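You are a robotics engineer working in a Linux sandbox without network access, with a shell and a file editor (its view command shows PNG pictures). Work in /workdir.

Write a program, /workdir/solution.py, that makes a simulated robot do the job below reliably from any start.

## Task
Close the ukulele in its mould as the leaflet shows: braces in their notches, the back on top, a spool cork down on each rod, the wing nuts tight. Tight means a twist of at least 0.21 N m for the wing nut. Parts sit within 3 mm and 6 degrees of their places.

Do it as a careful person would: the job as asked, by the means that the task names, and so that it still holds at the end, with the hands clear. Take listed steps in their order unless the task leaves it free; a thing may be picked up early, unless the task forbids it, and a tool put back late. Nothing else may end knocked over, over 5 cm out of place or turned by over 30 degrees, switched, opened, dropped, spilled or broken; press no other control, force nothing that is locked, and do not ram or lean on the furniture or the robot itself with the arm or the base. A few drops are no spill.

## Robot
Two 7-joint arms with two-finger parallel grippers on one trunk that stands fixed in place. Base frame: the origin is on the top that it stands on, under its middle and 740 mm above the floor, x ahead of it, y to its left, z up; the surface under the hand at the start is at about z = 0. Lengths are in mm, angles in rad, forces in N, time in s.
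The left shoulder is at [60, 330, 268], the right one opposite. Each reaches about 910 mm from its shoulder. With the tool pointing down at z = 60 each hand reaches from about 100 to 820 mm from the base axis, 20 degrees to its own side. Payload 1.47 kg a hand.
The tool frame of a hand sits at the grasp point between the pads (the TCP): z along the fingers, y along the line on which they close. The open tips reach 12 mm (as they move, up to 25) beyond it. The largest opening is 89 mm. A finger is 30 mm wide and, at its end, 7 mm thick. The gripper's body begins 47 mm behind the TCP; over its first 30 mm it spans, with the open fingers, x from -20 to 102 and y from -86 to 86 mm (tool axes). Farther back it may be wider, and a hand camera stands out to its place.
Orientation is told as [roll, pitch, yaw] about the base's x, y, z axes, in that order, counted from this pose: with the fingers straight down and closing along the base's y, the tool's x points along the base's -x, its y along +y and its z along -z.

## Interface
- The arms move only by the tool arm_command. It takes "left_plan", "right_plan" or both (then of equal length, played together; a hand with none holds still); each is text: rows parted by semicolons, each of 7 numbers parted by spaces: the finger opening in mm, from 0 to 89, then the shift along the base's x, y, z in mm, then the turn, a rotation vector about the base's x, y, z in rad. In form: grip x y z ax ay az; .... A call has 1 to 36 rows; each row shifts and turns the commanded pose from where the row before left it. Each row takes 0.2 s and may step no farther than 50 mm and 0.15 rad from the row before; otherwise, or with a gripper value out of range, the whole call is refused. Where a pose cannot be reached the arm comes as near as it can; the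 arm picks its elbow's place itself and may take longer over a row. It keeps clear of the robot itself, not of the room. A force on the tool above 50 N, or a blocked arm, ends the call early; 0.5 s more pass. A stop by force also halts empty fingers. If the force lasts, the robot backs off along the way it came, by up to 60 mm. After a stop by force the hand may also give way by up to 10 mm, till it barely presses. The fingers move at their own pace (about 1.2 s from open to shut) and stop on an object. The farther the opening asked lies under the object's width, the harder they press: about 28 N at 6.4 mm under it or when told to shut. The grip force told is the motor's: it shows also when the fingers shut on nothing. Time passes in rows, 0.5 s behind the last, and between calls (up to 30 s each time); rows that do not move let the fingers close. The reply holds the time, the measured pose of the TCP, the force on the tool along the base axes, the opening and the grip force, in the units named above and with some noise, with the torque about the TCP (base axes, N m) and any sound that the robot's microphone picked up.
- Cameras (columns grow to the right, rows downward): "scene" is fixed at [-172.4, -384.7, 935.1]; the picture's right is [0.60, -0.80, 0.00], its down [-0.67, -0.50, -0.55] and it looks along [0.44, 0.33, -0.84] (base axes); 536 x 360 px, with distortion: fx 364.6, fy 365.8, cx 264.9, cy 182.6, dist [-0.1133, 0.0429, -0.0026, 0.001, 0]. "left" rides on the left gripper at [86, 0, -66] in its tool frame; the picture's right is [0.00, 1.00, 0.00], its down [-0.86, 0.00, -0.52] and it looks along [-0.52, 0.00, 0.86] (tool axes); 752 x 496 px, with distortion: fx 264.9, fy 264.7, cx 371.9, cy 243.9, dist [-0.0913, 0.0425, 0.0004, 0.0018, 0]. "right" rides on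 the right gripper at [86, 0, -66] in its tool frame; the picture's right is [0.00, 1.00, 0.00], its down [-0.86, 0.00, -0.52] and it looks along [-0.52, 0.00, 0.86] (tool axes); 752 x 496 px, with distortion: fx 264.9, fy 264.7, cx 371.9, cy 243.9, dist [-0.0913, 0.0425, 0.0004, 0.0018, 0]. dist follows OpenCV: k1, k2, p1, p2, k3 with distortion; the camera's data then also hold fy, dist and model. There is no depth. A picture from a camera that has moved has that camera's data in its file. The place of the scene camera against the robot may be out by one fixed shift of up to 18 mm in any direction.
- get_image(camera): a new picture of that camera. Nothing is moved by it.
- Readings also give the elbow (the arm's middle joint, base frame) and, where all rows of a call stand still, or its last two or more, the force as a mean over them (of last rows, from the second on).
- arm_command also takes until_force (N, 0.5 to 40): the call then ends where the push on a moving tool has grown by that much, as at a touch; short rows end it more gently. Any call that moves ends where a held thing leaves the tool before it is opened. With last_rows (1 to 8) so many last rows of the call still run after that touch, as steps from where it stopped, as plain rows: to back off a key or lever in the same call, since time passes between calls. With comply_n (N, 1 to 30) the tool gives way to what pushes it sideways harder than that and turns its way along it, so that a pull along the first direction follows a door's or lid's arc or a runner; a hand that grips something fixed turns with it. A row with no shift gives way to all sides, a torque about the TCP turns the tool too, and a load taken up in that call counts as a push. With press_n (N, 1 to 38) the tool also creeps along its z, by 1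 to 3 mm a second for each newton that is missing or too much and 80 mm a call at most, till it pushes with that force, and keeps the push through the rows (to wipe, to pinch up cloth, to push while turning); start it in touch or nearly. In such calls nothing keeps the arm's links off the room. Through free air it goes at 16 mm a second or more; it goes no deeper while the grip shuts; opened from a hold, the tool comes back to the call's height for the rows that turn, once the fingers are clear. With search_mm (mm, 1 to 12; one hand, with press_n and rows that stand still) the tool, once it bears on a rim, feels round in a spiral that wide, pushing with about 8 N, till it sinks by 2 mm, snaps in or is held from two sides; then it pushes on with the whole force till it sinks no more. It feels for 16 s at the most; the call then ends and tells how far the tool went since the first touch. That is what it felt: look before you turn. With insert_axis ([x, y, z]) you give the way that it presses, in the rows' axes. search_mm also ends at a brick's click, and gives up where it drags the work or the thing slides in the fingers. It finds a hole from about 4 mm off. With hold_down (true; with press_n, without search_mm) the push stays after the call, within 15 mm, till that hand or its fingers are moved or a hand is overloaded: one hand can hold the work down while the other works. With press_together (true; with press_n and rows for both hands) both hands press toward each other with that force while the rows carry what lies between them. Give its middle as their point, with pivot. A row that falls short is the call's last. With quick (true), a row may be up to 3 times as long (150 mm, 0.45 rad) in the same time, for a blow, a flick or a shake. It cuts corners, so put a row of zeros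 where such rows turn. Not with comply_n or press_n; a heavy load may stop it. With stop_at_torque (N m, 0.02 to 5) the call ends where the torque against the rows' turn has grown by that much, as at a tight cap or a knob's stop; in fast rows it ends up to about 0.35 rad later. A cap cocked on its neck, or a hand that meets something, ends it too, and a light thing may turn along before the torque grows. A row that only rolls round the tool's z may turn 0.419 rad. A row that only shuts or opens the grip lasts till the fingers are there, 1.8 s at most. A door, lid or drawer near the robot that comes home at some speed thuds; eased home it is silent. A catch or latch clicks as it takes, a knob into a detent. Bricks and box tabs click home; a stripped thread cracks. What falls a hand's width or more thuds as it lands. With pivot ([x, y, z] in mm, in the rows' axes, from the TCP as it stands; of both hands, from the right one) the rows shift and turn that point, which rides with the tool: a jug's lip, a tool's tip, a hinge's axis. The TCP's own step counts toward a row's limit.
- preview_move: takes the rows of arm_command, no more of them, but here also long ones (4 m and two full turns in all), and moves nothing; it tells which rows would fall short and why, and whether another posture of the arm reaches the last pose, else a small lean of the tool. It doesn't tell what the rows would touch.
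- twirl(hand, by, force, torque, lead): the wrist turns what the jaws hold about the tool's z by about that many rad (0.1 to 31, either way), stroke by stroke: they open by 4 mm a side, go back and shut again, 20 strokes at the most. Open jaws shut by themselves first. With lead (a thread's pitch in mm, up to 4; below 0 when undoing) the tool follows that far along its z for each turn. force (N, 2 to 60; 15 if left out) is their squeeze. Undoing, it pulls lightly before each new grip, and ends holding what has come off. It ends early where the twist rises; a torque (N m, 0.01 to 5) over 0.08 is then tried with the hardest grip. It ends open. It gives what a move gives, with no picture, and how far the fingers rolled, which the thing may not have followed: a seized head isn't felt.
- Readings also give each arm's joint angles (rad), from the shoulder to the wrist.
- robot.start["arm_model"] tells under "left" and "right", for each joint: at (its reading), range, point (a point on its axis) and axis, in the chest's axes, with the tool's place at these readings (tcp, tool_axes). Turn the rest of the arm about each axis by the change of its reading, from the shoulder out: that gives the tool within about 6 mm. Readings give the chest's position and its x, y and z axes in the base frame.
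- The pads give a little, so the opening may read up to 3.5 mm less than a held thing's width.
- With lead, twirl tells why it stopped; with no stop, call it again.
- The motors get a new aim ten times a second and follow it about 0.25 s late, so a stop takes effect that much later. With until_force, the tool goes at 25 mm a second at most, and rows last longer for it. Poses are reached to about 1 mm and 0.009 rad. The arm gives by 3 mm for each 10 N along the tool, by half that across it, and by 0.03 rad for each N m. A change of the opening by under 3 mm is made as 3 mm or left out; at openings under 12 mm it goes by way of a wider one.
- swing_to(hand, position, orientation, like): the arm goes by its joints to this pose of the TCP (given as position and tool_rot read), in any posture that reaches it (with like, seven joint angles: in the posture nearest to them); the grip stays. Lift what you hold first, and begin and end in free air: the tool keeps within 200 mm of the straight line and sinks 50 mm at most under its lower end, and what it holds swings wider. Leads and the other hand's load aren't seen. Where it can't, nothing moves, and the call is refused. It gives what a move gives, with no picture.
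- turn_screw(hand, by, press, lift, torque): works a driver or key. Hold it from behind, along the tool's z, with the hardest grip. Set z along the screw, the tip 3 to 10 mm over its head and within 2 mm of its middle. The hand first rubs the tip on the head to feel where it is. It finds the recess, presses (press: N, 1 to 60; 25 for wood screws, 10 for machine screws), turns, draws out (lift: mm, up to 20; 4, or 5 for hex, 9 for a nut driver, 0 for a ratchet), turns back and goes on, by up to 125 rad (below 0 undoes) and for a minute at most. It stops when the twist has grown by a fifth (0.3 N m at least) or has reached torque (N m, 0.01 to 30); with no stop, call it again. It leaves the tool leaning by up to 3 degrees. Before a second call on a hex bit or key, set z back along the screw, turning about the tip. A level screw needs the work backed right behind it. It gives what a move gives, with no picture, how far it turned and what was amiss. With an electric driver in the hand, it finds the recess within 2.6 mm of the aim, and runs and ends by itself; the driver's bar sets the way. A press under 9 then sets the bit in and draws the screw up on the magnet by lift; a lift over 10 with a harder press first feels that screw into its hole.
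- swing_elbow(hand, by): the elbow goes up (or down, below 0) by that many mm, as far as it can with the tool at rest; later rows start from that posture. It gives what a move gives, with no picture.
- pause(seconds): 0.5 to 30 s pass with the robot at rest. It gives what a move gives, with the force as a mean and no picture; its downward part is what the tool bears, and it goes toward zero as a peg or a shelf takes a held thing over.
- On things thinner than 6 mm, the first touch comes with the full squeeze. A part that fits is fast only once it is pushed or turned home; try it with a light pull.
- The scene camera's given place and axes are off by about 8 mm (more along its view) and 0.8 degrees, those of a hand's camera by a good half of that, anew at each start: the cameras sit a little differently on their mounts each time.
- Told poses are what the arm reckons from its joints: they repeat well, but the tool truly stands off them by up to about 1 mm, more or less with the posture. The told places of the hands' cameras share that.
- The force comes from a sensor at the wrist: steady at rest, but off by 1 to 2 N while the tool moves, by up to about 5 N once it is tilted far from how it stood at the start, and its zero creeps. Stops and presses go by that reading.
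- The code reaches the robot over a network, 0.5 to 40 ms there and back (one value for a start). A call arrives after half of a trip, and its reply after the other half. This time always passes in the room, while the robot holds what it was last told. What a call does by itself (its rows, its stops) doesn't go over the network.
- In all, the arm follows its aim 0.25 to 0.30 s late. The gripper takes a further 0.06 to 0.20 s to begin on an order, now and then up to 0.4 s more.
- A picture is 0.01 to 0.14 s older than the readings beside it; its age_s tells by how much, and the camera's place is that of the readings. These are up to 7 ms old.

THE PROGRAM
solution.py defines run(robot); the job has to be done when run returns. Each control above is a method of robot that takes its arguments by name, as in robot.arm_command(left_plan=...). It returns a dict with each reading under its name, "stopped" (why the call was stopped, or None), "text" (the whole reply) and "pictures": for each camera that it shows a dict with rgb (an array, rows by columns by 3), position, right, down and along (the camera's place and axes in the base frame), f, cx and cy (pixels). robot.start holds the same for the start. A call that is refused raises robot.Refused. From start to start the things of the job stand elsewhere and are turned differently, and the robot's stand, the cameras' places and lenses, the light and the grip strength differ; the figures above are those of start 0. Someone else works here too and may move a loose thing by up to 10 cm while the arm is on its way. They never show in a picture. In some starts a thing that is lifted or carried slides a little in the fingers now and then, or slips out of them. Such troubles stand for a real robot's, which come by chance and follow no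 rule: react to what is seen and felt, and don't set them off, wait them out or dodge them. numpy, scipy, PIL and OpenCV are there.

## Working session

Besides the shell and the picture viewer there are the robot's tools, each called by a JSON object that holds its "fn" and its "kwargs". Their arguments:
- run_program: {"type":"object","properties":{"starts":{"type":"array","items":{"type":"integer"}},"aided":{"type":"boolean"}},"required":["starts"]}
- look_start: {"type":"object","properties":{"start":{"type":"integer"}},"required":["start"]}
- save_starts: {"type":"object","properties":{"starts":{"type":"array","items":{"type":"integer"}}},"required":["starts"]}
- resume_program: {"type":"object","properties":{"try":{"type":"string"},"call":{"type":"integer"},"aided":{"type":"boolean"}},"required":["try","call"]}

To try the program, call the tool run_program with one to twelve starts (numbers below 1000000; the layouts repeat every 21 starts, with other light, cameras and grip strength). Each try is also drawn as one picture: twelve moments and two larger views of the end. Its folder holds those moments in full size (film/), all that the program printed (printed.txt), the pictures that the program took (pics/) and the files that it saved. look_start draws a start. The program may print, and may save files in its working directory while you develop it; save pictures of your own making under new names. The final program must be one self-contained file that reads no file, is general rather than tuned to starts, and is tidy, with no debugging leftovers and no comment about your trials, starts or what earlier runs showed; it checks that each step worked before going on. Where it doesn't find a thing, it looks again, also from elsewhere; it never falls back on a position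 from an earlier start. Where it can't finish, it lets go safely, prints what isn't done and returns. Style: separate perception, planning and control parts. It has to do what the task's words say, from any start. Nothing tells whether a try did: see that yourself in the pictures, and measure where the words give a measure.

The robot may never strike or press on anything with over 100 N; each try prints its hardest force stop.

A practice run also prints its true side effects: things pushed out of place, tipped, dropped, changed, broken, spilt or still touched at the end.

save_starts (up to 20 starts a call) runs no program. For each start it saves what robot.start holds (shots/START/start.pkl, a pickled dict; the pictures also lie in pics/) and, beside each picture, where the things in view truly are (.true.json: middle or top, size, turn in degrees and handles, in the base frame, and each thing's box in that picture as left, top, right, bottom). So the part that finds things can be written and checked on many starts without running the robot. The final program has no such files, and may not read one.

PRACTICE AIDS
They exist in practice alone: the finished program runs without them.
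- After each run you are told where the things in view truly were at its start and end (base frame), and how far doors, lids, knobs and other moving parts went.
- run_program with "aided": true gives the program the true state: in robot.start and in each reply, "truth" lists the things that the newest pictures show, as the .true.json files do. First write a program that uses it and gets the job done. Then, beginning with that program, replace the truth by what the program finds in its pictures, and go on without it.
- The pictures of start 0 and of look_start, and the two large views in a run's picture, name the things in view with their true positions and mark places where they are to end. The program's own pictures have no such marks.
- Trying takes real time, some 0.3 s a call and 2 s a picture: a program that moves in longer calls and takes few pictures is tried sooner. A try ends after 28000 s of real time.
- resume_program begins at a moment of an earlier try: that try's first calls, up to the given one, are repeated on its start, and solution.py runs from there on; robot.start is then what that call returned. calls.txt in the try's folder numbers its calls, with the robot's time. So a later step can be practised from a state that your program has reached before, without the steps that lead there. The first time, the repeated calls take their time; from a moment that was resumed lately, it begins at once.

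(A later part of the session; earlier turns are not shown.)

```bash
cd /workdir && python3 dev/lg.py 031_start139 222 275 | cut -c1-175; echo; python3 dev/lg.py 031_start139 352 385 | cut -c1-150
```

```text
222.7 r arm 1 g0 d[0. 0. 0.] a0.00  -> [128.1  80.5  27.6] y-1.05 o7.2 F[ 0.3 -0.1  0.2] Tz0.00 
224.1 r arm 4 g0 d[ 0.  0. 90.] a0.00  -> [128.3  80.8 117.3] y-1.05 o6.8 F[0.4 0.  0.1] Tz0.00 
   look pick 122
226.8 r swi  -> [357.9 113.8 175.1] y-3.14 o6.8 F[ 0.3 -0.5  0.2] Tz-0.01 
227.7 r arm 2 g0 d[ -0.4   0.5 -51.3] a0.00  -> [357.3 115.  123.3] y3.14 o6.8 F[ 0.6 -0.4  0.2] Tz0.01 
   look come_over_seat 125
232.2 r arm 18 g0 d[  0.   0. -43.] a0.00 until=3.5 -> [358.3 115.1  84.5] y3.14 o6.8 F[ 0.6 -1.   1.1] Tz-0.03  the force on the tool changed by as much as was asked; the 
233.3 r arm 1 g24 d[0. 0. 0.] a0.00  -> [358.2 114.6  84.2] y3.14 o23.7 F[ 0.2 -2.7  0.4] Tz0.01 
234.7 r arm 4 g24 d[ 0.  0. 90.] a0.00  -> [357.5 114.4 174.9] y3.14 o24.1 F[ 0.3 -0.6 -0.1] Tz0.00 
   look shows_in_seat 129
235 snap4 back0 [362 303] l c1.5 seat
236.4 l arm 1 g44 d[0. 0. 0.] a0.00  -> [190.  555.6 398. ] y-2.10 o44.5 F[0.8 0.1 0.2] Tz-0.01 
237.8 l swi  -> [360.6 481.3 303.7] y-2.49 o44.5 F[ 0.  -0.3 -0.2] Tz0.01 
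239.2 l swi  -> [354.2 303.  122.5] y-3.12 o44.5 F[0.4 0.3 0.1] Tz0.01 
   look come_down 133
240.1 l arm 2 g44 d[  0.   0. -48.] a0.00  -> [353.9 303.   74.1] y-3.12 o44.5 F[1.  0.1 0.1] Tz0.00 
   look come_down 135
242.6 l arm 9 g44 d[  0.    0.  -41.5] a-0.00 until=4 -> [353.3 303.   32.2] y-3.12 o44.5 F[0.4 0.2 0. ] Tz0.00 
243.9 l arm 1 g0 d[0. 0. 0.] a0.00  -> [353.4 303.   32.3] y-3.13 o22.0 F[0.5 0.1 0.1] Tz0.00 
245.3 l arm 4 g0 d[ 0.  0. 90.] a0.00  -> [353.2 303.5 122.9] y-3.13 o22.4 F[ 0.6  1.1 -1. ] Tz0.01 
   look pick 139
246.1 r swi  -> [357.9 114.4 174.9] y3.14 o24.1 F[ 0.6 -0.8  0.4] Tz0.01  the held thing left the tool; the commanded pose is now the
246   !! Trying again: the right arm was stopped: stopped (left hand): the held thing left the tool; the commanded pose is now the measured one
247.6 r pau  -> [357.8 114.4 174.8] y3.14 o24.1 F[ 0.4 -1.2  0.3] Tz0.00 
249.1 l arm 1 g42 d[0. 0. 0.] a0.00  -> [353.4 303.5 122.6] y-3.13 o42.0 F[0.3 0.6 0. ] Tz0.01 
252.9 l swi  -> [341.  420.  223.9] y1.29 o42.0 F[ 0.6 -0.2 -0.6] Tz-0.06 
   look view 144
255.1 r swi  -> [ 439.9 -330.7  398. ] y3.14 o24.1 F[ 0.1 -0.6  0.3] Tz-0.01 
261.2 l swi  -> [277.4 216.2 224.2] y-1.91 o42.0 F[1.  0.  0.1] Tz0.07 
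   look view 147
261 snap5 back0 [361 302] r c1.7 seat
263.2 r arm 1 g44 d[0. 0. 0.] a0.00  -> [ 440.1 -329.7  397.9] y3.14 o43.9 F[ 0.2 -0.8  0.3] Tz0.00 
266.5 l swi  -> [285.7 461.1 397.9] y-2.62 o42.0 F[0.1 0.5 0. ] Tz0.00 
268.6 r swi  -> [352.1 302.  122.5] y-3.12 o43.9 F[ 0.  -0.2 -0.1] Tz0.00 
   look come_down 151
269.6 r arm 2 g44 d[  0.2   0.5 -47.6] a0.00  -> [353.2 302.1  75.1] y-3.12 o43.9 F[ 0.5 -1.   0.1] Tz0.00 
   look come_down 153
272.0 r arm 9 g44 d[ -1.2   0.2 -43.1] a0.01 until=4 -> [352.2 302.5  32.8] y-3.12 o43.9 F[ 0.2 -0.2  0.3] Tz0.01 
273.3 r arm 1 g0 d[0. 0. 0.] a0.00  -> [351.8 302.3  32. ] y-3.12 o22.0 F[ 0.3 -0.7  0.4] Tz0.00 
274.9 r arm 4 g0 d[ 0.  0. 90.] a0.00  -> [352. 302. 122.] y-3.12 o22.0 F[ 0.7 -0.4  0.2] Tz0.00 
   look pick 157

352.1 r arm 9 g55 d[  0.    0.3 -42.7] a-0.04 until=4 -> [ 349.  -197.9   27.7] y-0.95 o55.2 F[ 0.6 -0.5  0.6] Tz0.01 
353.9 r arm 1 g0 d[0. 0. 0.] a0.00  -> [ 349.3 -197.7   28. ] y-0.95 o37.2 F[ 0.3 -0.8  0.6] Tz0.00 
355.3 r arm 4 g0 d[ 0.  0. 90.] a0.00  -> [ 348.6 -198.4  117.6] y-0.95 o37.2 F[ 0.1 -0.9  0.3] Tz0.00 
   look pick 208
358.2 r swi  -> [357.2 -91.2 191.5] y-2.62 o37.2 F[ 0.4 -0.9  0.6] Tz-0.01 
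359.2 r arm 2 g0 d[ -0.7  -0.  -41.2] a0.00  -> [356.9 -91.6 150.2] y-2.62 o37.2 F[ 0.  -0.9  0.6] Tz-0.01 
   look come_over_seat 211
362.8 r arm 22 g0 d[  0.4   0.1 -53.6] a0.00 until=3.5 -> [357.6 -91.  119.2] y-2.62 o37.2 F[ 1.8  0.2 -0.7] Tz0.00  the force on the tool changed by 
366.7 r arm 17 g0 d[  0.    0.  -22.9] a0.00 until=7 -> [357.6 -91.2 100.5] y-2.62 o37.2 F[1.3 0.5 5.8] Tz-0.01 
367   !! Trying again: the spool gives way in the fingers
368.2 r pau  -> [357.6 -91.2 100.5] y-2.62 o37.2 F[1.2 0.4 5.7] Tz0.00 
371.3 r arm 7 g0 d[ 0.5  0.4 64.1] a0.00 until=15 -> [357.3 -91.3 161.8] y-2.62 o36.4 F[ 0.7 -0.7  0.2] Tz-0.01 
373.4 r swi  -> [313.6   3.7 175.2] y3.09 o36.4 F[ 0.5 -1.  -0.2] Tz0.03 
375.2 r swi  -> [127.5  79.4 118.3] y2.62 o36.4 F[ 0.3 -1.1 -0.1] Tz0.00 
376.1 r arm 2 g0 d[  0.2   0.5 -59.6] a0.00  -> [127.5  80.   58.5] y2.62 o36.0 F[ 0.6 -0.9  0.3] Tz0.00 
379.8 r arm 16 g0 d[  0.   0. -36.] a0.00 until=2.5 -> [128.2  79.6  27.9] y2.62 o36.0 F[ 0.7 -0.6  0.3] Tz0.00  the force on the tool changed by as m
380.9 r arm 1 g55 d[0. 0. 0.] a0.00  -> [128.2  79.6  27.9] y2.62 o54.3 F[ 0.6 -0.7  0.3] Tz-0.01 
382.3 r arm 4 g55 d[ 0.  0. 90.] a0.00  -> [128.   79.3 117.9] y2.62 o54.3 F[ 0.4 -1.   0.3] Tz-0.01 
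382 snap9 spool0 [ 266 -220] l c0.9 seat
```

```bash
cd /workdir && python3 dev/lg.py 031_start148 296 400 | cut -c1-135 | grep -v "arm 1 g\|look"; echo; python3 dev/lg.py 031_start153 1015 1060 | cut -c1-135 | grep -v "arm 1 g\|look"
```

```text
297.4 r swi  -> [325.9 128.2 169. ] y-2.29 o6.8 F[-0.3  0.2 -0.4] Tz0.00 
299.1 r swi  -> [370.6 -20.2 176.8] y3.14 o6.8 F[-0.2  0.3 -0.4] Tz-0.01 
300.0 r arm 2 g0 d[ -0.4   0.2 -51.9] a-0.00  -> [371.  -19.4 125.2] y3.14 o6.8 F[-0.4  0.2 -0.2] Tz0.00 
304.3 r arm 18 g0 d[  0.   0. -43.] a0.00 until=3.5 -> [370.7 -19.5  87.2] y3.14 o6.8 F[-0.5  0.2  0.3] Tz-0.02  the force on the tool 
306.9 r arm 4 g24 d[ 0.  0. 90.] a0.00  -> [370.1 -19.7 177.4] y3.14 o24.0 F[-0.4  0.  -0.5] Tz-0.01 
307 snap7 back0 [405 277] l c1.4 seat
309.9 l swi  -> [396.8 278.5 121.5] y2.99 o44.0 F[-0.5  0.4  0.3] Tz0.01 
310.9 l arm 2 g44 d[  0.    0.  -47.9] a0.00  -> [396.5 278.5  73.5] y2.99 o44.0 F[-0.4  0.3  0.1] Tz0.01 
313.5 l arm 9 g44 d[  0.   -0.1 -40.8] a0.00 until=4 -> [395.8 279.1  32.8] y2.99 o44.0 F[-0.3  0.5  0.2] Tz0.00 
316.3 l arm 4 g0 d[ 0.  0. 90.] a0.00  -> [395.8 279.  122.6] y2.99 o22.0 F[-0.1  0.5 -0.6] Tz0.01 
318.4 r swi  -> [ 440.3 -330.3  397.8] y3.14 o24.0 F[-0.2  0.2 -0.2] Tz-0.01 
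321.1 l swi  -> [417.7 136.5 206.8] y-1.91 o22.0 F[ 0.   0.8 -0.8] Tz0.00 
322.6 l swi  -> [358.5  31.4 193.8] y-1.58 o22.0 F[-0.5  0.7 -0.8] Tz0.01 
323.6 l arm 2 g0 d[ -0.   -0.7 -38.2] a0.00  -> [358.2  31.6 155.1] y-1.57 o22.0 F[-0.4  0.7 -0.4] Tz0.00 
328.4 l arm 24 g0 d[  0.   0. -57.] a0.00 until=3.5 -> [358.1  31.  109.4] y-1.57 o22.0 F[-0.5  0.9  0.6] Tz0.00  the force on the tool
329.8 l arm 9 g0 d[  0.    0.  -11.4] a0.00 until=7 -> [358.5  30.6 109.3] y-1.57 o22.0 F[-0.4  0.4  0.8] Tz0.02  the force on the tool
333.7 l arm 16 g0 d[  1.2  -0.  -36. ] a0.00 until=3.5 -> [359.3  30.8 109.2] y-1.57 o22.0 F[-0.3  0.2 -0.2] Tz0.01  the force on the t
335.3 l arm 9 g0 d[  0.    0.  -11.2] a0.00 until=7 -> [359.9  30.5 109.2] y-1.57 o22.0 F[-0.7  0.3  0.9] Tz-0.06  the force on the too
339.3 l arm 16 g0 d[ -0.6   1.  -36. ] a0.00 until=3.5 -> [359.   32.1 109.2] y-1.57 o22.0 F[-0.3  0.3  0.5] Tz-0.01  the force on the 
340.8 l arm 9 g0 d[  0.    0.  -11.2] a0.00 until=7 -> [359.   31.9 109.1] y-1.57 o22.0 F[-0.5  0.7  0.1] Tz0.00  the force on the tool
344.9 l arm 16 g0 d[ -1.2   0.  -36. ] a0.00 until=3.5 -> [357.9  31.6 109.2] y-1.57 o22.0 F[-0.4  0.4 -0.4] Tz0.00  the force on the t
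346.4 l arm 9 g0 d[  0.    0.  -11.2] a0.00 until=7 -> [357.7  32.  109.2] y-1.57 o22.0 F[-0.6  0.7  0.1] Tz0.00  the force on the tool
350.3 l arm 16 g0 d[ -0.6  -1.  -36. ] a0.00 until=3.5 -> [357.3  30.5 108.9] y-1.57 o22.0 F[-0.4  0.7  0.4] Tz0.00  the force on the t
351.9 l arm 9 g0 d[  0.    0.  -10.8] a0.00 until=7 -> [357.4  30.5 108.9] y-1.57 o22.0 F[-0.2  0.5 -0.1] Tz0.02  the force on the tool
355.9 l arm 16 g0 d[  0.6  -1.  -36. ] a0.00 until=3.5 -> [357.3  29.8 108.9] y-1.57 o22.0 F[-0.3  0.4  0.1] Tz0.03  the force on the t
357.4 l arm 9 g0 d[  0.    0.  -10.8] a0.00 until=7 -> [357.5  29.4 108.9] y-1.57 o22.0 F[-0.8  0.8  0.7] Tz-0.02  the force on the too
361.4 l arm 16 g0 d[  1.2  -0.  -36. ] a0.00 until=3.5 -> [358.7  29.8 108.8] y-1.57 o22.0 F[-0.7  0.2  1.3] Tz0.03  the force on the t
362.8 l arm 9 g0 d[  0.    0.  -10.7] a0.00 until=7 -> [358.7  29.7 108.8] y-1.57 o22.0 F[-0.4  0.3 -0.2] Tz-0.02  the force on the too
364   !! Trying again: the back does not go into its place
365.1 r pau  -> [ 440.4 -329.9  397.7] y3.14 o24.0 F[-0.2  0.  -0.2] Tz0.00 
366.9 l arm 4 g0 d[ 0.1  0.4 30.2] a0.00 until=15 -> [358.6  30.6 164.4] y-1.57 o22.0 F[-0.2  0.2 -0.8] Tz0.01 
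371.0 l swi  -> [410.5 215.8 183.4] y2.01 o22.0 F[-0.9  0.3 -0.7] Tz-0.02 
374.2 l swi  -> [416.6 310.9 123.1] y0.00 o22.0 F[-0.4  0.4 -0.4] Tz0.01 
375.1 l arm 2 g0 d[ -0.   -0.  -59.9] a0.00  -> [417.1 310.6  63.1] y0.00 o22.0 F[-0.6 -0.1 -0.4] Tz0.00 
378.2 l arm 16 g0 d[  0.   0. -36.] a0.00 until=2.5 -> [416.7 310.5  38.7] y0.00 o22.0 F[0.  0.2 1.5] Tz0.02  the force on the tool cha
380.8 l arm 4 g44 d[ 0.  0. 90.] a0.00  -> [417.  310.1 128.6] y0.00 o44.0 F[ 0.1  0.3 -0.2] Tz0.00 
381 snap8 back0 [408 310] l c1.5 seat
384.7 l swi  -> [416.4 310.8 122.8] y-3.14 o44.0 F[-0.1  0.4 -0.1] Tz0.01 
385.7 l arm 2 g44 d[ -0.    0.  -47.9] a0.00  -> [416.4 310.5  74.7] y3.14 o44.0 F[-0.4  0.5 -0.1] Tz0.00 
388.2 l arm 9 g44 d[ -1.5   0.7 -42.3] a0.00 until=4 -> [415.1 311.2  32.5] y3.14 o44.0 F[-0.4  0.3  0. ] Tz0.01 
391.0 l arm 4 g0 d[ 0.  0. 90.] a0.00  -> [415.4 311.3 122.4] y3.14 o22.0 F[-0.1  0.4 -0.7] Tz0.00 
392.5 l swi  -> [408.3 146.5 207.6] y2.30 o22.0 F[-0.1  0.6 -0.6] Tz0.01 
393.7 l swi  -> [357.6  31.  193.7] y1.56 o22.0 F[-0.5  0.5 -0.4] Tz0.00 
394.7 l arm 2 g0 d[  0.2   0.5 -35. ] a0.00  -> [358.9  32.3 158.2] y1.57 o22.0 F[-0.3  0.2 -0.8] Tz0.01 

1015.7 r swi  -> [ 549.  -235.5  118.8] y1.39 o31.2 F[ 0.7  0.  -0.1] Tz-0.01 
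1016.7 r arm 2 g31 d[ -0.7   1.2 -47.4] a0.00  -> [ 548.5 -233.8   70.7] y1.40 o31.2 F[1.  0.  0.1] Tz0.00 
1019.6 r arm 3 g31 d[ 0.1  0.1 29.9] a0.00 until=15 -> [ 548.4 -234.9  101.1] y1.39 o31.2 F[0.8 0.  0.2] Tz-0.01 
1020 snap22 wing nut1 [ 541 -236] r c11.1 stand
1022.9 r swi  -> [ 529.2 -229.2  166.8] y1.92 o42.4 F[0.8 0.1 0.1] Tz-0.01 
1024.7 r swi  -> [ 551.1 -237.5  158.7] y2.99 o42.4 F[ 0.9 -0.3  0.1] Tz-0.02 
1025.9 r arm 3 g42 d[ -0.7   1.2 -87.4] a0.00  -> [ 550.8 -235.7   71. ] y2.99 o42.4 F[ 1.  -0.2  0.2] Tz-0.02 
1029.3 r arm 9 g42 d[ -0.8   0.6 -41.7] a-0.03 until=4 -> [ 549.3 -235.3   38.1] y2.97 o42.4 F[ 0.7 -0.1  0.3] Tz-0.02  the force on th
1029   !! Trying again: something is in the way at the wing nut
1034.0 r arm 11 g42 d[ -0.2  -0.  104.9] a-0.00 until=15 -> [ 549.1 -235.6  143.3] y2.97 o42.4 F[ 0.8 -0.1  0.2] Tz-0.02 
1034 snap23 wing nut1 [ 540 -235] r c13.4 stand
1037.3 r swi  -> [ 550.4 -236.1  158.7] y2.97 o42.4 F[ 0.9 -0.1  0.2] Tz-0.02 
1038.5 r arm 3 g42 d[ -0.7   1.2 -87.4] a0.00  -> [ 549.8 -234.9   71.3] y2.97 o42.4 F[ 1.1 -0.2  0.3] Tz-0.02 
1041.9 r arm 9 g42 d[  0.4   0.2 -41.7] a0.01 until=4 -> [ 549.7 -235.    30.2] y2.98 o42.4 F[ 0.8 -0.1  0.3] Tz-0.01 
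1044.9 r arm 5 g0 d[  0.   0. 130.] a0.00  -> [ 550.2 -235.5  159.9] y2.98 o32.8 F[0.9 0.  0.2] Tz-0.01 
1047.3 r swi  -> [ 470.2 -257.8  140.3] y-2.13 o32.8 F[ 1.1 -0.3  0. ] Tz0.02 
1049.8 r swi  -> [ 289.7 -187.1  112.4] y-0.53 o32.8 F[ 1.2 -0.7 -0.1] Tz-0.02 
1050.7 r arm 2 g0 d[ -0.7   1.3 -59.4] a0.00  -> [ 289.1 -186.6   52.6] y-0.53 o32.8 F[ 1.1 -0.6  0.1] Tz0.00 
1053.8 r arm 16 g0 d[  0.   0. -36.] a0.00 until=2.5 -> [ 289.6 -185.9   28. ] y-0.53 o32.8 F[ 1.5 -0.8  0.8] Tz0.00  the force on the 
1056.4 r arm 4 g42 d[ 0.  0. 90.] a0.00  -> [ 288.7 -185.9  118.2] y-0.52 o42.0 F[ 1.  -0.8  0. ] Tz-0.02 
1056 snap24 wing nut0 [ 278 -180] l c1.1 seat
```

```bash
cd /workdir && python3 dev/lg.py 031_start155 160 215 | cut -c1-135 | grep -v "arm 1 g\|look"; echo; python3 dev/lg.py 031_start155 385 425 | cut -c1-135 | grep -v "look"
```

```text
160.8 r swi  -> [-130.  -658.3  397.5] y1.05 o88.8 F[ 0.1  0.1 -0.7] Tz0.02 
163.1 l swi  -> [238.1 -48.9 162.5] y0.84 o24.1 F[0.1 0.2 0. ] Tz-0.01 
165.2 l swi  -> [  80.3 -125.4  116.4] y1.63 o24.1 F[-0.5 -0.1  0.1] Tz-0.01 
166.1 l arm 2 g24 d[  0.    0.  -47.6] a0.00  -> [  80.2 -125.    69.6] y1.63 o24.1 F[-0.2  0.3  0.4] Tz-0.02 
168.7 l arm 9 g24 d[  0.2   0.7 -41.5] a-0.00 until=4 -> [  80.8 -123.9   28. ] y1.63 o24.1 F[-0.3  0.2  0.3] Tz-0.01 
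171.4 l arm 4 g0 d[ 0.  0. 90.] a0.00  -> [  81.  -124.1  117.9] y1.63 o6.8 F[-0.1  0.1  0.2] Tz-0.01 
175.0 l swi  -> [358.1 -19.2 174.8] y-0.00 o6.8 F[-0.8  0.2  0.2] Tz-0.01 
176.0 l swi  -> [372.8  -9.2 185.5] y-0.03 o6.8 F[-0.6  0.4 -0.2] Tz-0.03 
177.2 l swi  -> [357.5 -19.7 174.5] y0.00 o6.8 F[0.1 0.3 0.4] Tz-0.01 
178.1 l swi  -> [354.8 -53.8 225.1] y-0.03 o6.8 F[-0.4 -0.1  0.3] Tz-0.01 
179.2 l swi  -> [358.1 -19.2 174.9] y0.00 o6.8 F[-0.3 -0.1  0.6] Tz-0.01 
180.4 l swi  -> [422.1 -52.8 251. ] y0.00 o6.8 F[0.1 0.1 0.1] Tz-0.02 
181.5 l swi  -> [357.4 -18.9 174.6] y0.00 o6.8 F[0. 0. 0.] Tz-0.01 
182.7 l swi  -> [357.9 -18.9 174.7] y0.00 o6.8 F[-0.4  0.4  0.1] Tz0.00 
183.6 l swi  -> [402.8 -10.5 227.1] y-0.08 o6.8 F[-0.5  0.1  0. ] Tz-0.02 
184.8 l swi  -> [357.4 -19.2 174.4] y0.00 o6.8 F[-0.3  0.   0.1] Tz-0.01 
185.8 l swi  -> [356.7 -68.7 217.4] y-0.13 o6.8 F[0.  0.3 0. ] Tz-0.02 
187.1 l swi  -> [357.9 -18.7 175. ] y0.00 o6.8 F[-0.1  0.2  0.1] Tz-0.01 
188.3 l swi  -> [386.6 -71.8 253. ] y-0.07 o6.8 F[-0.4  0.3  0.3] Tz-0.02 
189.5 l swi  -> [358.  -19.  174.3] y0.00 o6.8 F[-0.3  0.2  0.1] Tz-0.01 
190   !! Trying again: no way for the left arm
191.0 r pau  -> [-129.9 -658.4  397.4] y1.05 o88.8 F[ 0.2  0.  -0.4] Tz0.02 
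193.5 l swi  -> [466.4 138.1 204.6] y1.65 o6.8 F[-0.3  0.2  0.2] Tz-0.01 
195.7 l swi  -> [417.5 240.6 117.3] y-3.14 o6.8 F[-0.2  0.3  0.4] Tz-0.01 
196.7 l arm 2 g0 d[  0.    0.  -59.6] a0.00  -> [418.3 240.6  58.4] y-3.14 o6.8 F[-0.3  0.4  0. ] Tz-0.02 
200.2 l arm 16 g0 d[  0.   0. -36.] a0.00 until=2.5 -> [418.  240.4  29. ] y-3.14 o6.8 F[0.1 0.5 0.7] Tz-0.01  the force on the tool ch
202.8 l arm 4 g24 d[ 0.  0. 90.] a0.00  -> [417.1 240.2 119.5] y-3.14 o24.1 F[-0.7  0.1 -0.2] Tz-0.01 
203 snap2 long brace0 [418 240] l c1.2 seat
203.9 l swi  -> [417.3 240.4 118. ] y-3.14 o24.1 F[-0.1  0.2  0.2] Tz-0.02 
204.9 l arm 2 g24 d[  0.    0.  -47.6] a0.00  -> [417.4 240.   69.6] y3.14 o24.1 F[-0.5  0.5  0.1] Tz-0.03 
207.4 l arm 9 g24 d[  0.1   0.5 -42.4] a-0.00 until=4 -> [418.  240.6  27.6] y-3.14 o24.1 F[-0.2  0.3 -0.1] Tz-0.01 
210.2 l arm 4 g0 d[ 0.  0. 90.] a0.00  -> [417.1 240.8 117.7] y-3.14 o6.8 F[-0.2  0.1  0.1] Tz-0.02 
211.5 l swi  -> [415.6 144.  166.8] y-3.13 o6.8 F[-0.2  0.2  0.1] Tz-0.02 
213.4 l swi  -> [358.2 -18.2 174.5] y3.14 o6.8 F[0.  0.2 0.1] Tz-0.01 

386.0 l arm 1 g55 d[0. 0. 0.] a0.00  -> [430.6 116.6 106.1] y2.09 o54.9 F[ 0.1  0.7 -0.3] Tz0.04 
387.2 l arm 3 g55 d[ 0.  0. 90.] a0.00  -> [430.6 116.4 196.6] y2.10 o54.9 F[0.1 0.5 0. ] Tz0.03 
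387 snap9 spool0 [ 178 -309] l c6.8 seat
389.3 r swi  -> [ 441.  -328.1  398. ] y-3.14 o54.3 F[-0.3  0.3 -1.3] Tz0.01 
392.7 l swi  -> [ 227.  -303.5  151.3] y-3.04 o54.9 F[-0.5  0.4  0. ] Tz0.02 
393.8 l arm 3 g55 d[-34.1  -3.4 -80.7] a0.00  -> [ 192.3 -307.    70.8] y-3.04 o54.9 F[-0.2  0.9  0.3] Tz0.03 
   preview every row is in reach
396.3 l arm 9 g55 d[-16.5  -1.1 -39.2] a-0.06 until=4 -> [ 176.3 -307.7   31.4] y-3.10 o54.9 F[-0.3  0.7  0.3] Tz0.03 
397.9 l arm 1 g0 d[0. 0. 0.] a0.00  -> [ 176.5 -307.7   31.6] y-3.10 o0.0 F[-0.4  0.9  0. ] Tz0.03 
399.4 l arm 1 g55 d[0. 0. 0.] a0.00  -> [ 176.5 -307.7   31.6] y-3.10 o54.9 F[-0.4  0.7  0.1] Tz0.02 
399   !! Trying again: the fingers missed the spool
406.7 l arm 16 g55 d[ 58.6   6.8 138. ] a-0.00 until=15 -> [ 234.5 -301.9  168.9] y-3.10 o54.9 F[-0.1  0.8  0.2] Tz0.02 
407 snap10 spool0 [ 178 -309] l c9.0 seat
410.1 l swi  -> [ 224.8 -293.7  150.1] y-2.84 o54.9 F[-0.4  0.4  0.1] Tz-0.01 
411.4 l arm 3 g55 d[-32.7 -10.3 -80.7] a0.00  -> [ 192.  -304.4   69.1] y-2.84 o54.9 F[-0.3  0.7  0. ] Tz0.00 
416.3 l arm 11 g55 d[38.7 11.8 96.7] a-0.00 until=15 -> [ 231.4 -292.4  166.6] y-2.84 o54.9 F[-0.1  0.4  0.2] Tz-0.01 
419.2 l swi  -> [439.8 330.7 398.2] y3.14 o54.9 F[-0.2  0.5  0.1] Tz-0.02 
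422.1 r swi  -> [ 173.7 -259.6  247.9] y2.78 o54.3 F[ 0.3 -0.4 -0.4] Tz0.00 
```

```bash
cd /workdir; ls src dev; wc -l src/*.py
```

```text
dev:
_all.py
_res.py
am.py
am2.py
bz.py
c1.py
c2.py
c3.py
c4.py
c5.py
cal0.pkl
cl.py
d1.py
d2.py
dry.py
e1.py
e2.py
e3.py
e4.py
e5.py
e6.py
ed.py
f1.py
f2.py
f3.py
fake.py
fake2.py
fs.py
fs2.py
fs3.py
g1.py
gr.py
gs.py
h1.py
h2.py
h3.py
hm.py
if1.py
is1.py
is2.py
is3.py
kin.py
lg.py
lib0.py
lib1.py
load.py
m1.py
m2.py
mc.py
mk.sh
mkres.py
mont.py
mv.py
n1.py
o2.py
o3.py
o4.py
ok.py
ortho.py
p1.py
p1n.py
p2.py
p3.py
p4.py
p5.py
p6.py
p7.py
p8.py
pb.py
pf.py
pf2.py
pf3.py
pf4.py
pf5.py
rd.py
rec.py
rs.py
sa1.py
see.py
sfm.py
sl.py
slips.py
sp1.py
sph.py
sph2.py
sv.py
sw.py
t1.py
tr.py
tru.py
x1.py
x10.py
x11.py
x12.py
x2.py
x3.py
x4.py
x5.py
x6.py
x7.py
x8.py
x9.py
y1.py
z1.py
z2.py
z3.py
z4.py
z5.py
z6.py
z7.py
z8.py
z9.py

src:
10_head.py
20_robot.py
30_things.py
35_grid.py
40_picture.py
50_find.py
52_check.py
55_bench.py
60_space.py
62_views.py
64_grasps.py
66_moves.py
70_hand.py
75_rig.py
77_handling.py
80_job.py
   132 src/10_head.py
   130 src/20_robot.py
   154 src/30_things.py
    17 src/35_grid.py
   202 src/40_picture.py
   233 src/50_find.py
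    59 src/52_check.py
   111 src/55_bench.py
   137 src/60_space.py
    45 src/62_views.py
   151 src/64_grasps.py
   330 src/66_moves.py
   156 src/70_hand.py
   266 src/75_rig.py
   306 src/77_handling.py
   138 src/80_job.py
  2567 total
```

```bash
cd /workdir; cat src/80_job.py
```

```text
# ======================================================================================
# Control: the job
# ======================================================================================

class Job:
    """Fills the seats step by step. Each move is planned anew from what is known at that time."""

    PATIENCE = 30  # so many moves in a row that fill no seat end the job

    def __init__(self, robot):
        self.rig = Rig(robot)
        self.steps = seats_by_step()
        self.shunned = []
        self.fruitless_moves = 0

    def planner(self, seats):
        return Planner([self.rig.lone_mover(hand) for hand in self.rig.hands], self.rig, seats, self.shunned)

    @property
    def open_seats(self):
        return [seat for step in self.steps for seat in step if not seat.done]

    def loose_parts(self, seats):
        seated = [seat.part for step in self.steps for seat in step]
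        return [part for part in self.rig.parts if part not in seated and any(seat.kind is part.kind for seat in seats)]

    def attempt(self, action, plan):
        """Carries out a move or a delivery; its pose is shunned from now on if that goes wrong."""
        try:
            return action(self.rig, self.rig.hand_of(plan.reach), plan)
        except Trouble:
            self.shunned.append(plan.reach)
            raise

    def deliver(self, delivery):
        if delivery.passed:
            self.attempt(pass_on, delivery)
            self.deliver(delivery.passed.delivery)
        else:
            self.attempt(lay if delivery.laid else screw_on if delivery.seat.kind is NUT else insert, delivery)

    def note_nuts_on_rods(self, seats):
        """A nut that slipped out may have come to stand on its rod."""
        for seat, part in itertools.product(seats, self.loose_parts(seats)):
            if seat.kind is NUT and part.rest == UPRIGHT and norm(place(part.pose) - place(self.rig.mould @ seat.pose)) < 8:
                seat.part = part

    def next_move(self, seats):
        """Nuts that lie close to the rods are put aside first, since the spools would hem them in."""
        rods = np.array([place(self.rig.mould @ seat.pose) for seat in self.steps[-1]])
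        close = [part for part in self.loose_parts(self.steps[-1]) if norm((rods - place(part.pose))[:, :2]).min() < 90]
        early = close and seats[0].kind is not NUT and self.fruitless_moves < 8
        move = self.planner(self.open_seats).best_move(close, 1) if early else None
        return move if move and move.reach.cost < 9 else self.planner(seats).best_move(self.loose_parts(seats))

    def advance(self, seats):
        """One move toward filling one of the seats."""
        self.note_nuts_on_rods(seats)
        started = [seat for seat in seats if seat.part]
        if started:
            planner = self.planner(started)
            deliveries = [planner.into_seat(mover, NUT, BY_THE_HUB) for mover in planner.movers]
            if not any(deliveries):
                raise Trouble('the wing nut is out of reach')
            self.deliver(min(filter(None, deliveries), key=lambda delivery: delivery.cost))
            return
        move = self.next_move(seats)
        if move is None:
            self.search(seats)
        elif move.grasp is PUSH:
            self.attempt(push, move)
        elif self.attempt(pick, move):
            self.deliver(move.delivery)

    def search(self, seats):
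        """Looks over the whole bench, for more room round the parts that can't be taken and for others in their stead."""
        rig, kind = self.rig, seats[0].kind
        if not rig.take_stock(kind, rig.survey(), rig.work_area, doubted=self.loose_parts(seats)):
            raise Trouble(f'no {kind.name} that can be taken is to be seen')

    def put_away(self, hand):
        planner = self.planner(self.open_seats)
        mover = planner.movers[hand is self.rig.hands[1]]
        for relays in range(3):
            delivery = planner.onto_bench(mover, hand.held.kind, hand.held.rest, hand.grasp, relays, 0)
            if delivery:
                self.attempt(lay, delivery)
                return
        raise Trouble(f'there is no place to put the {hand.held.kind.name} down')

    def tidy_up(self):
        """Brings the hands into free air, and puts down what they still hold."""
        rig = self.rig
        for hand in rig.hands:
            if hand.held:
                hand.call('pause', seconds=1)
            if hand.held and hand.opening < 1.5:
                rig.lost.append((hand.held.kind, place(hand.pose) * (1, 1, 0)))
                hand.held = None
            if not hand.held and hand.grip == 0:
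                hand.set_grip(BY_THE_HUB.opening)
            rig.back_out(hand)
        for hand in rig.hands:
            if hand.held:
                self.put_away(hand)

    def work(self):
        for step in self.steps:
            while seats := [seat for seat in step if not seat.done]:
                if self.fruitless_moves > self.PATIENCE:
                    raise Trouble(f'no {seats[0].kind.name} gets into its place')
                try:
                    self.tidy_up()
                    self.rig.find_lost_parts()
                    self.advance(seats)
                except Trouble as trouble:
                    print(f'Trying again: {trouble}')
                self.fruitless_moves = 0 if any(seat.done for seat in seats) else self.fruitless_moves + 1

    def retire(self):
        self.tidy_up()
        over_mould = np.array([(*place(self.rig.mould)[:2], z, 160) for z in (100, 300)])
        for hand in self.rig.hands:
            self.rig.make_way(hand, over_mould, 30)


def run(robot):
    job = Job(robot)
    try:
        job.rig.explore()
        try:
            job.work()
        finally:
            job.retire()
    except Trouble as trouble:
        print(f'Giving up: {trouble}')
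    left = [seat.kind.name for seat in job.open_seats]
    print('Not in place: ' + ', '.join(left) if left else 'The ukulele is closed and clamped.')
```

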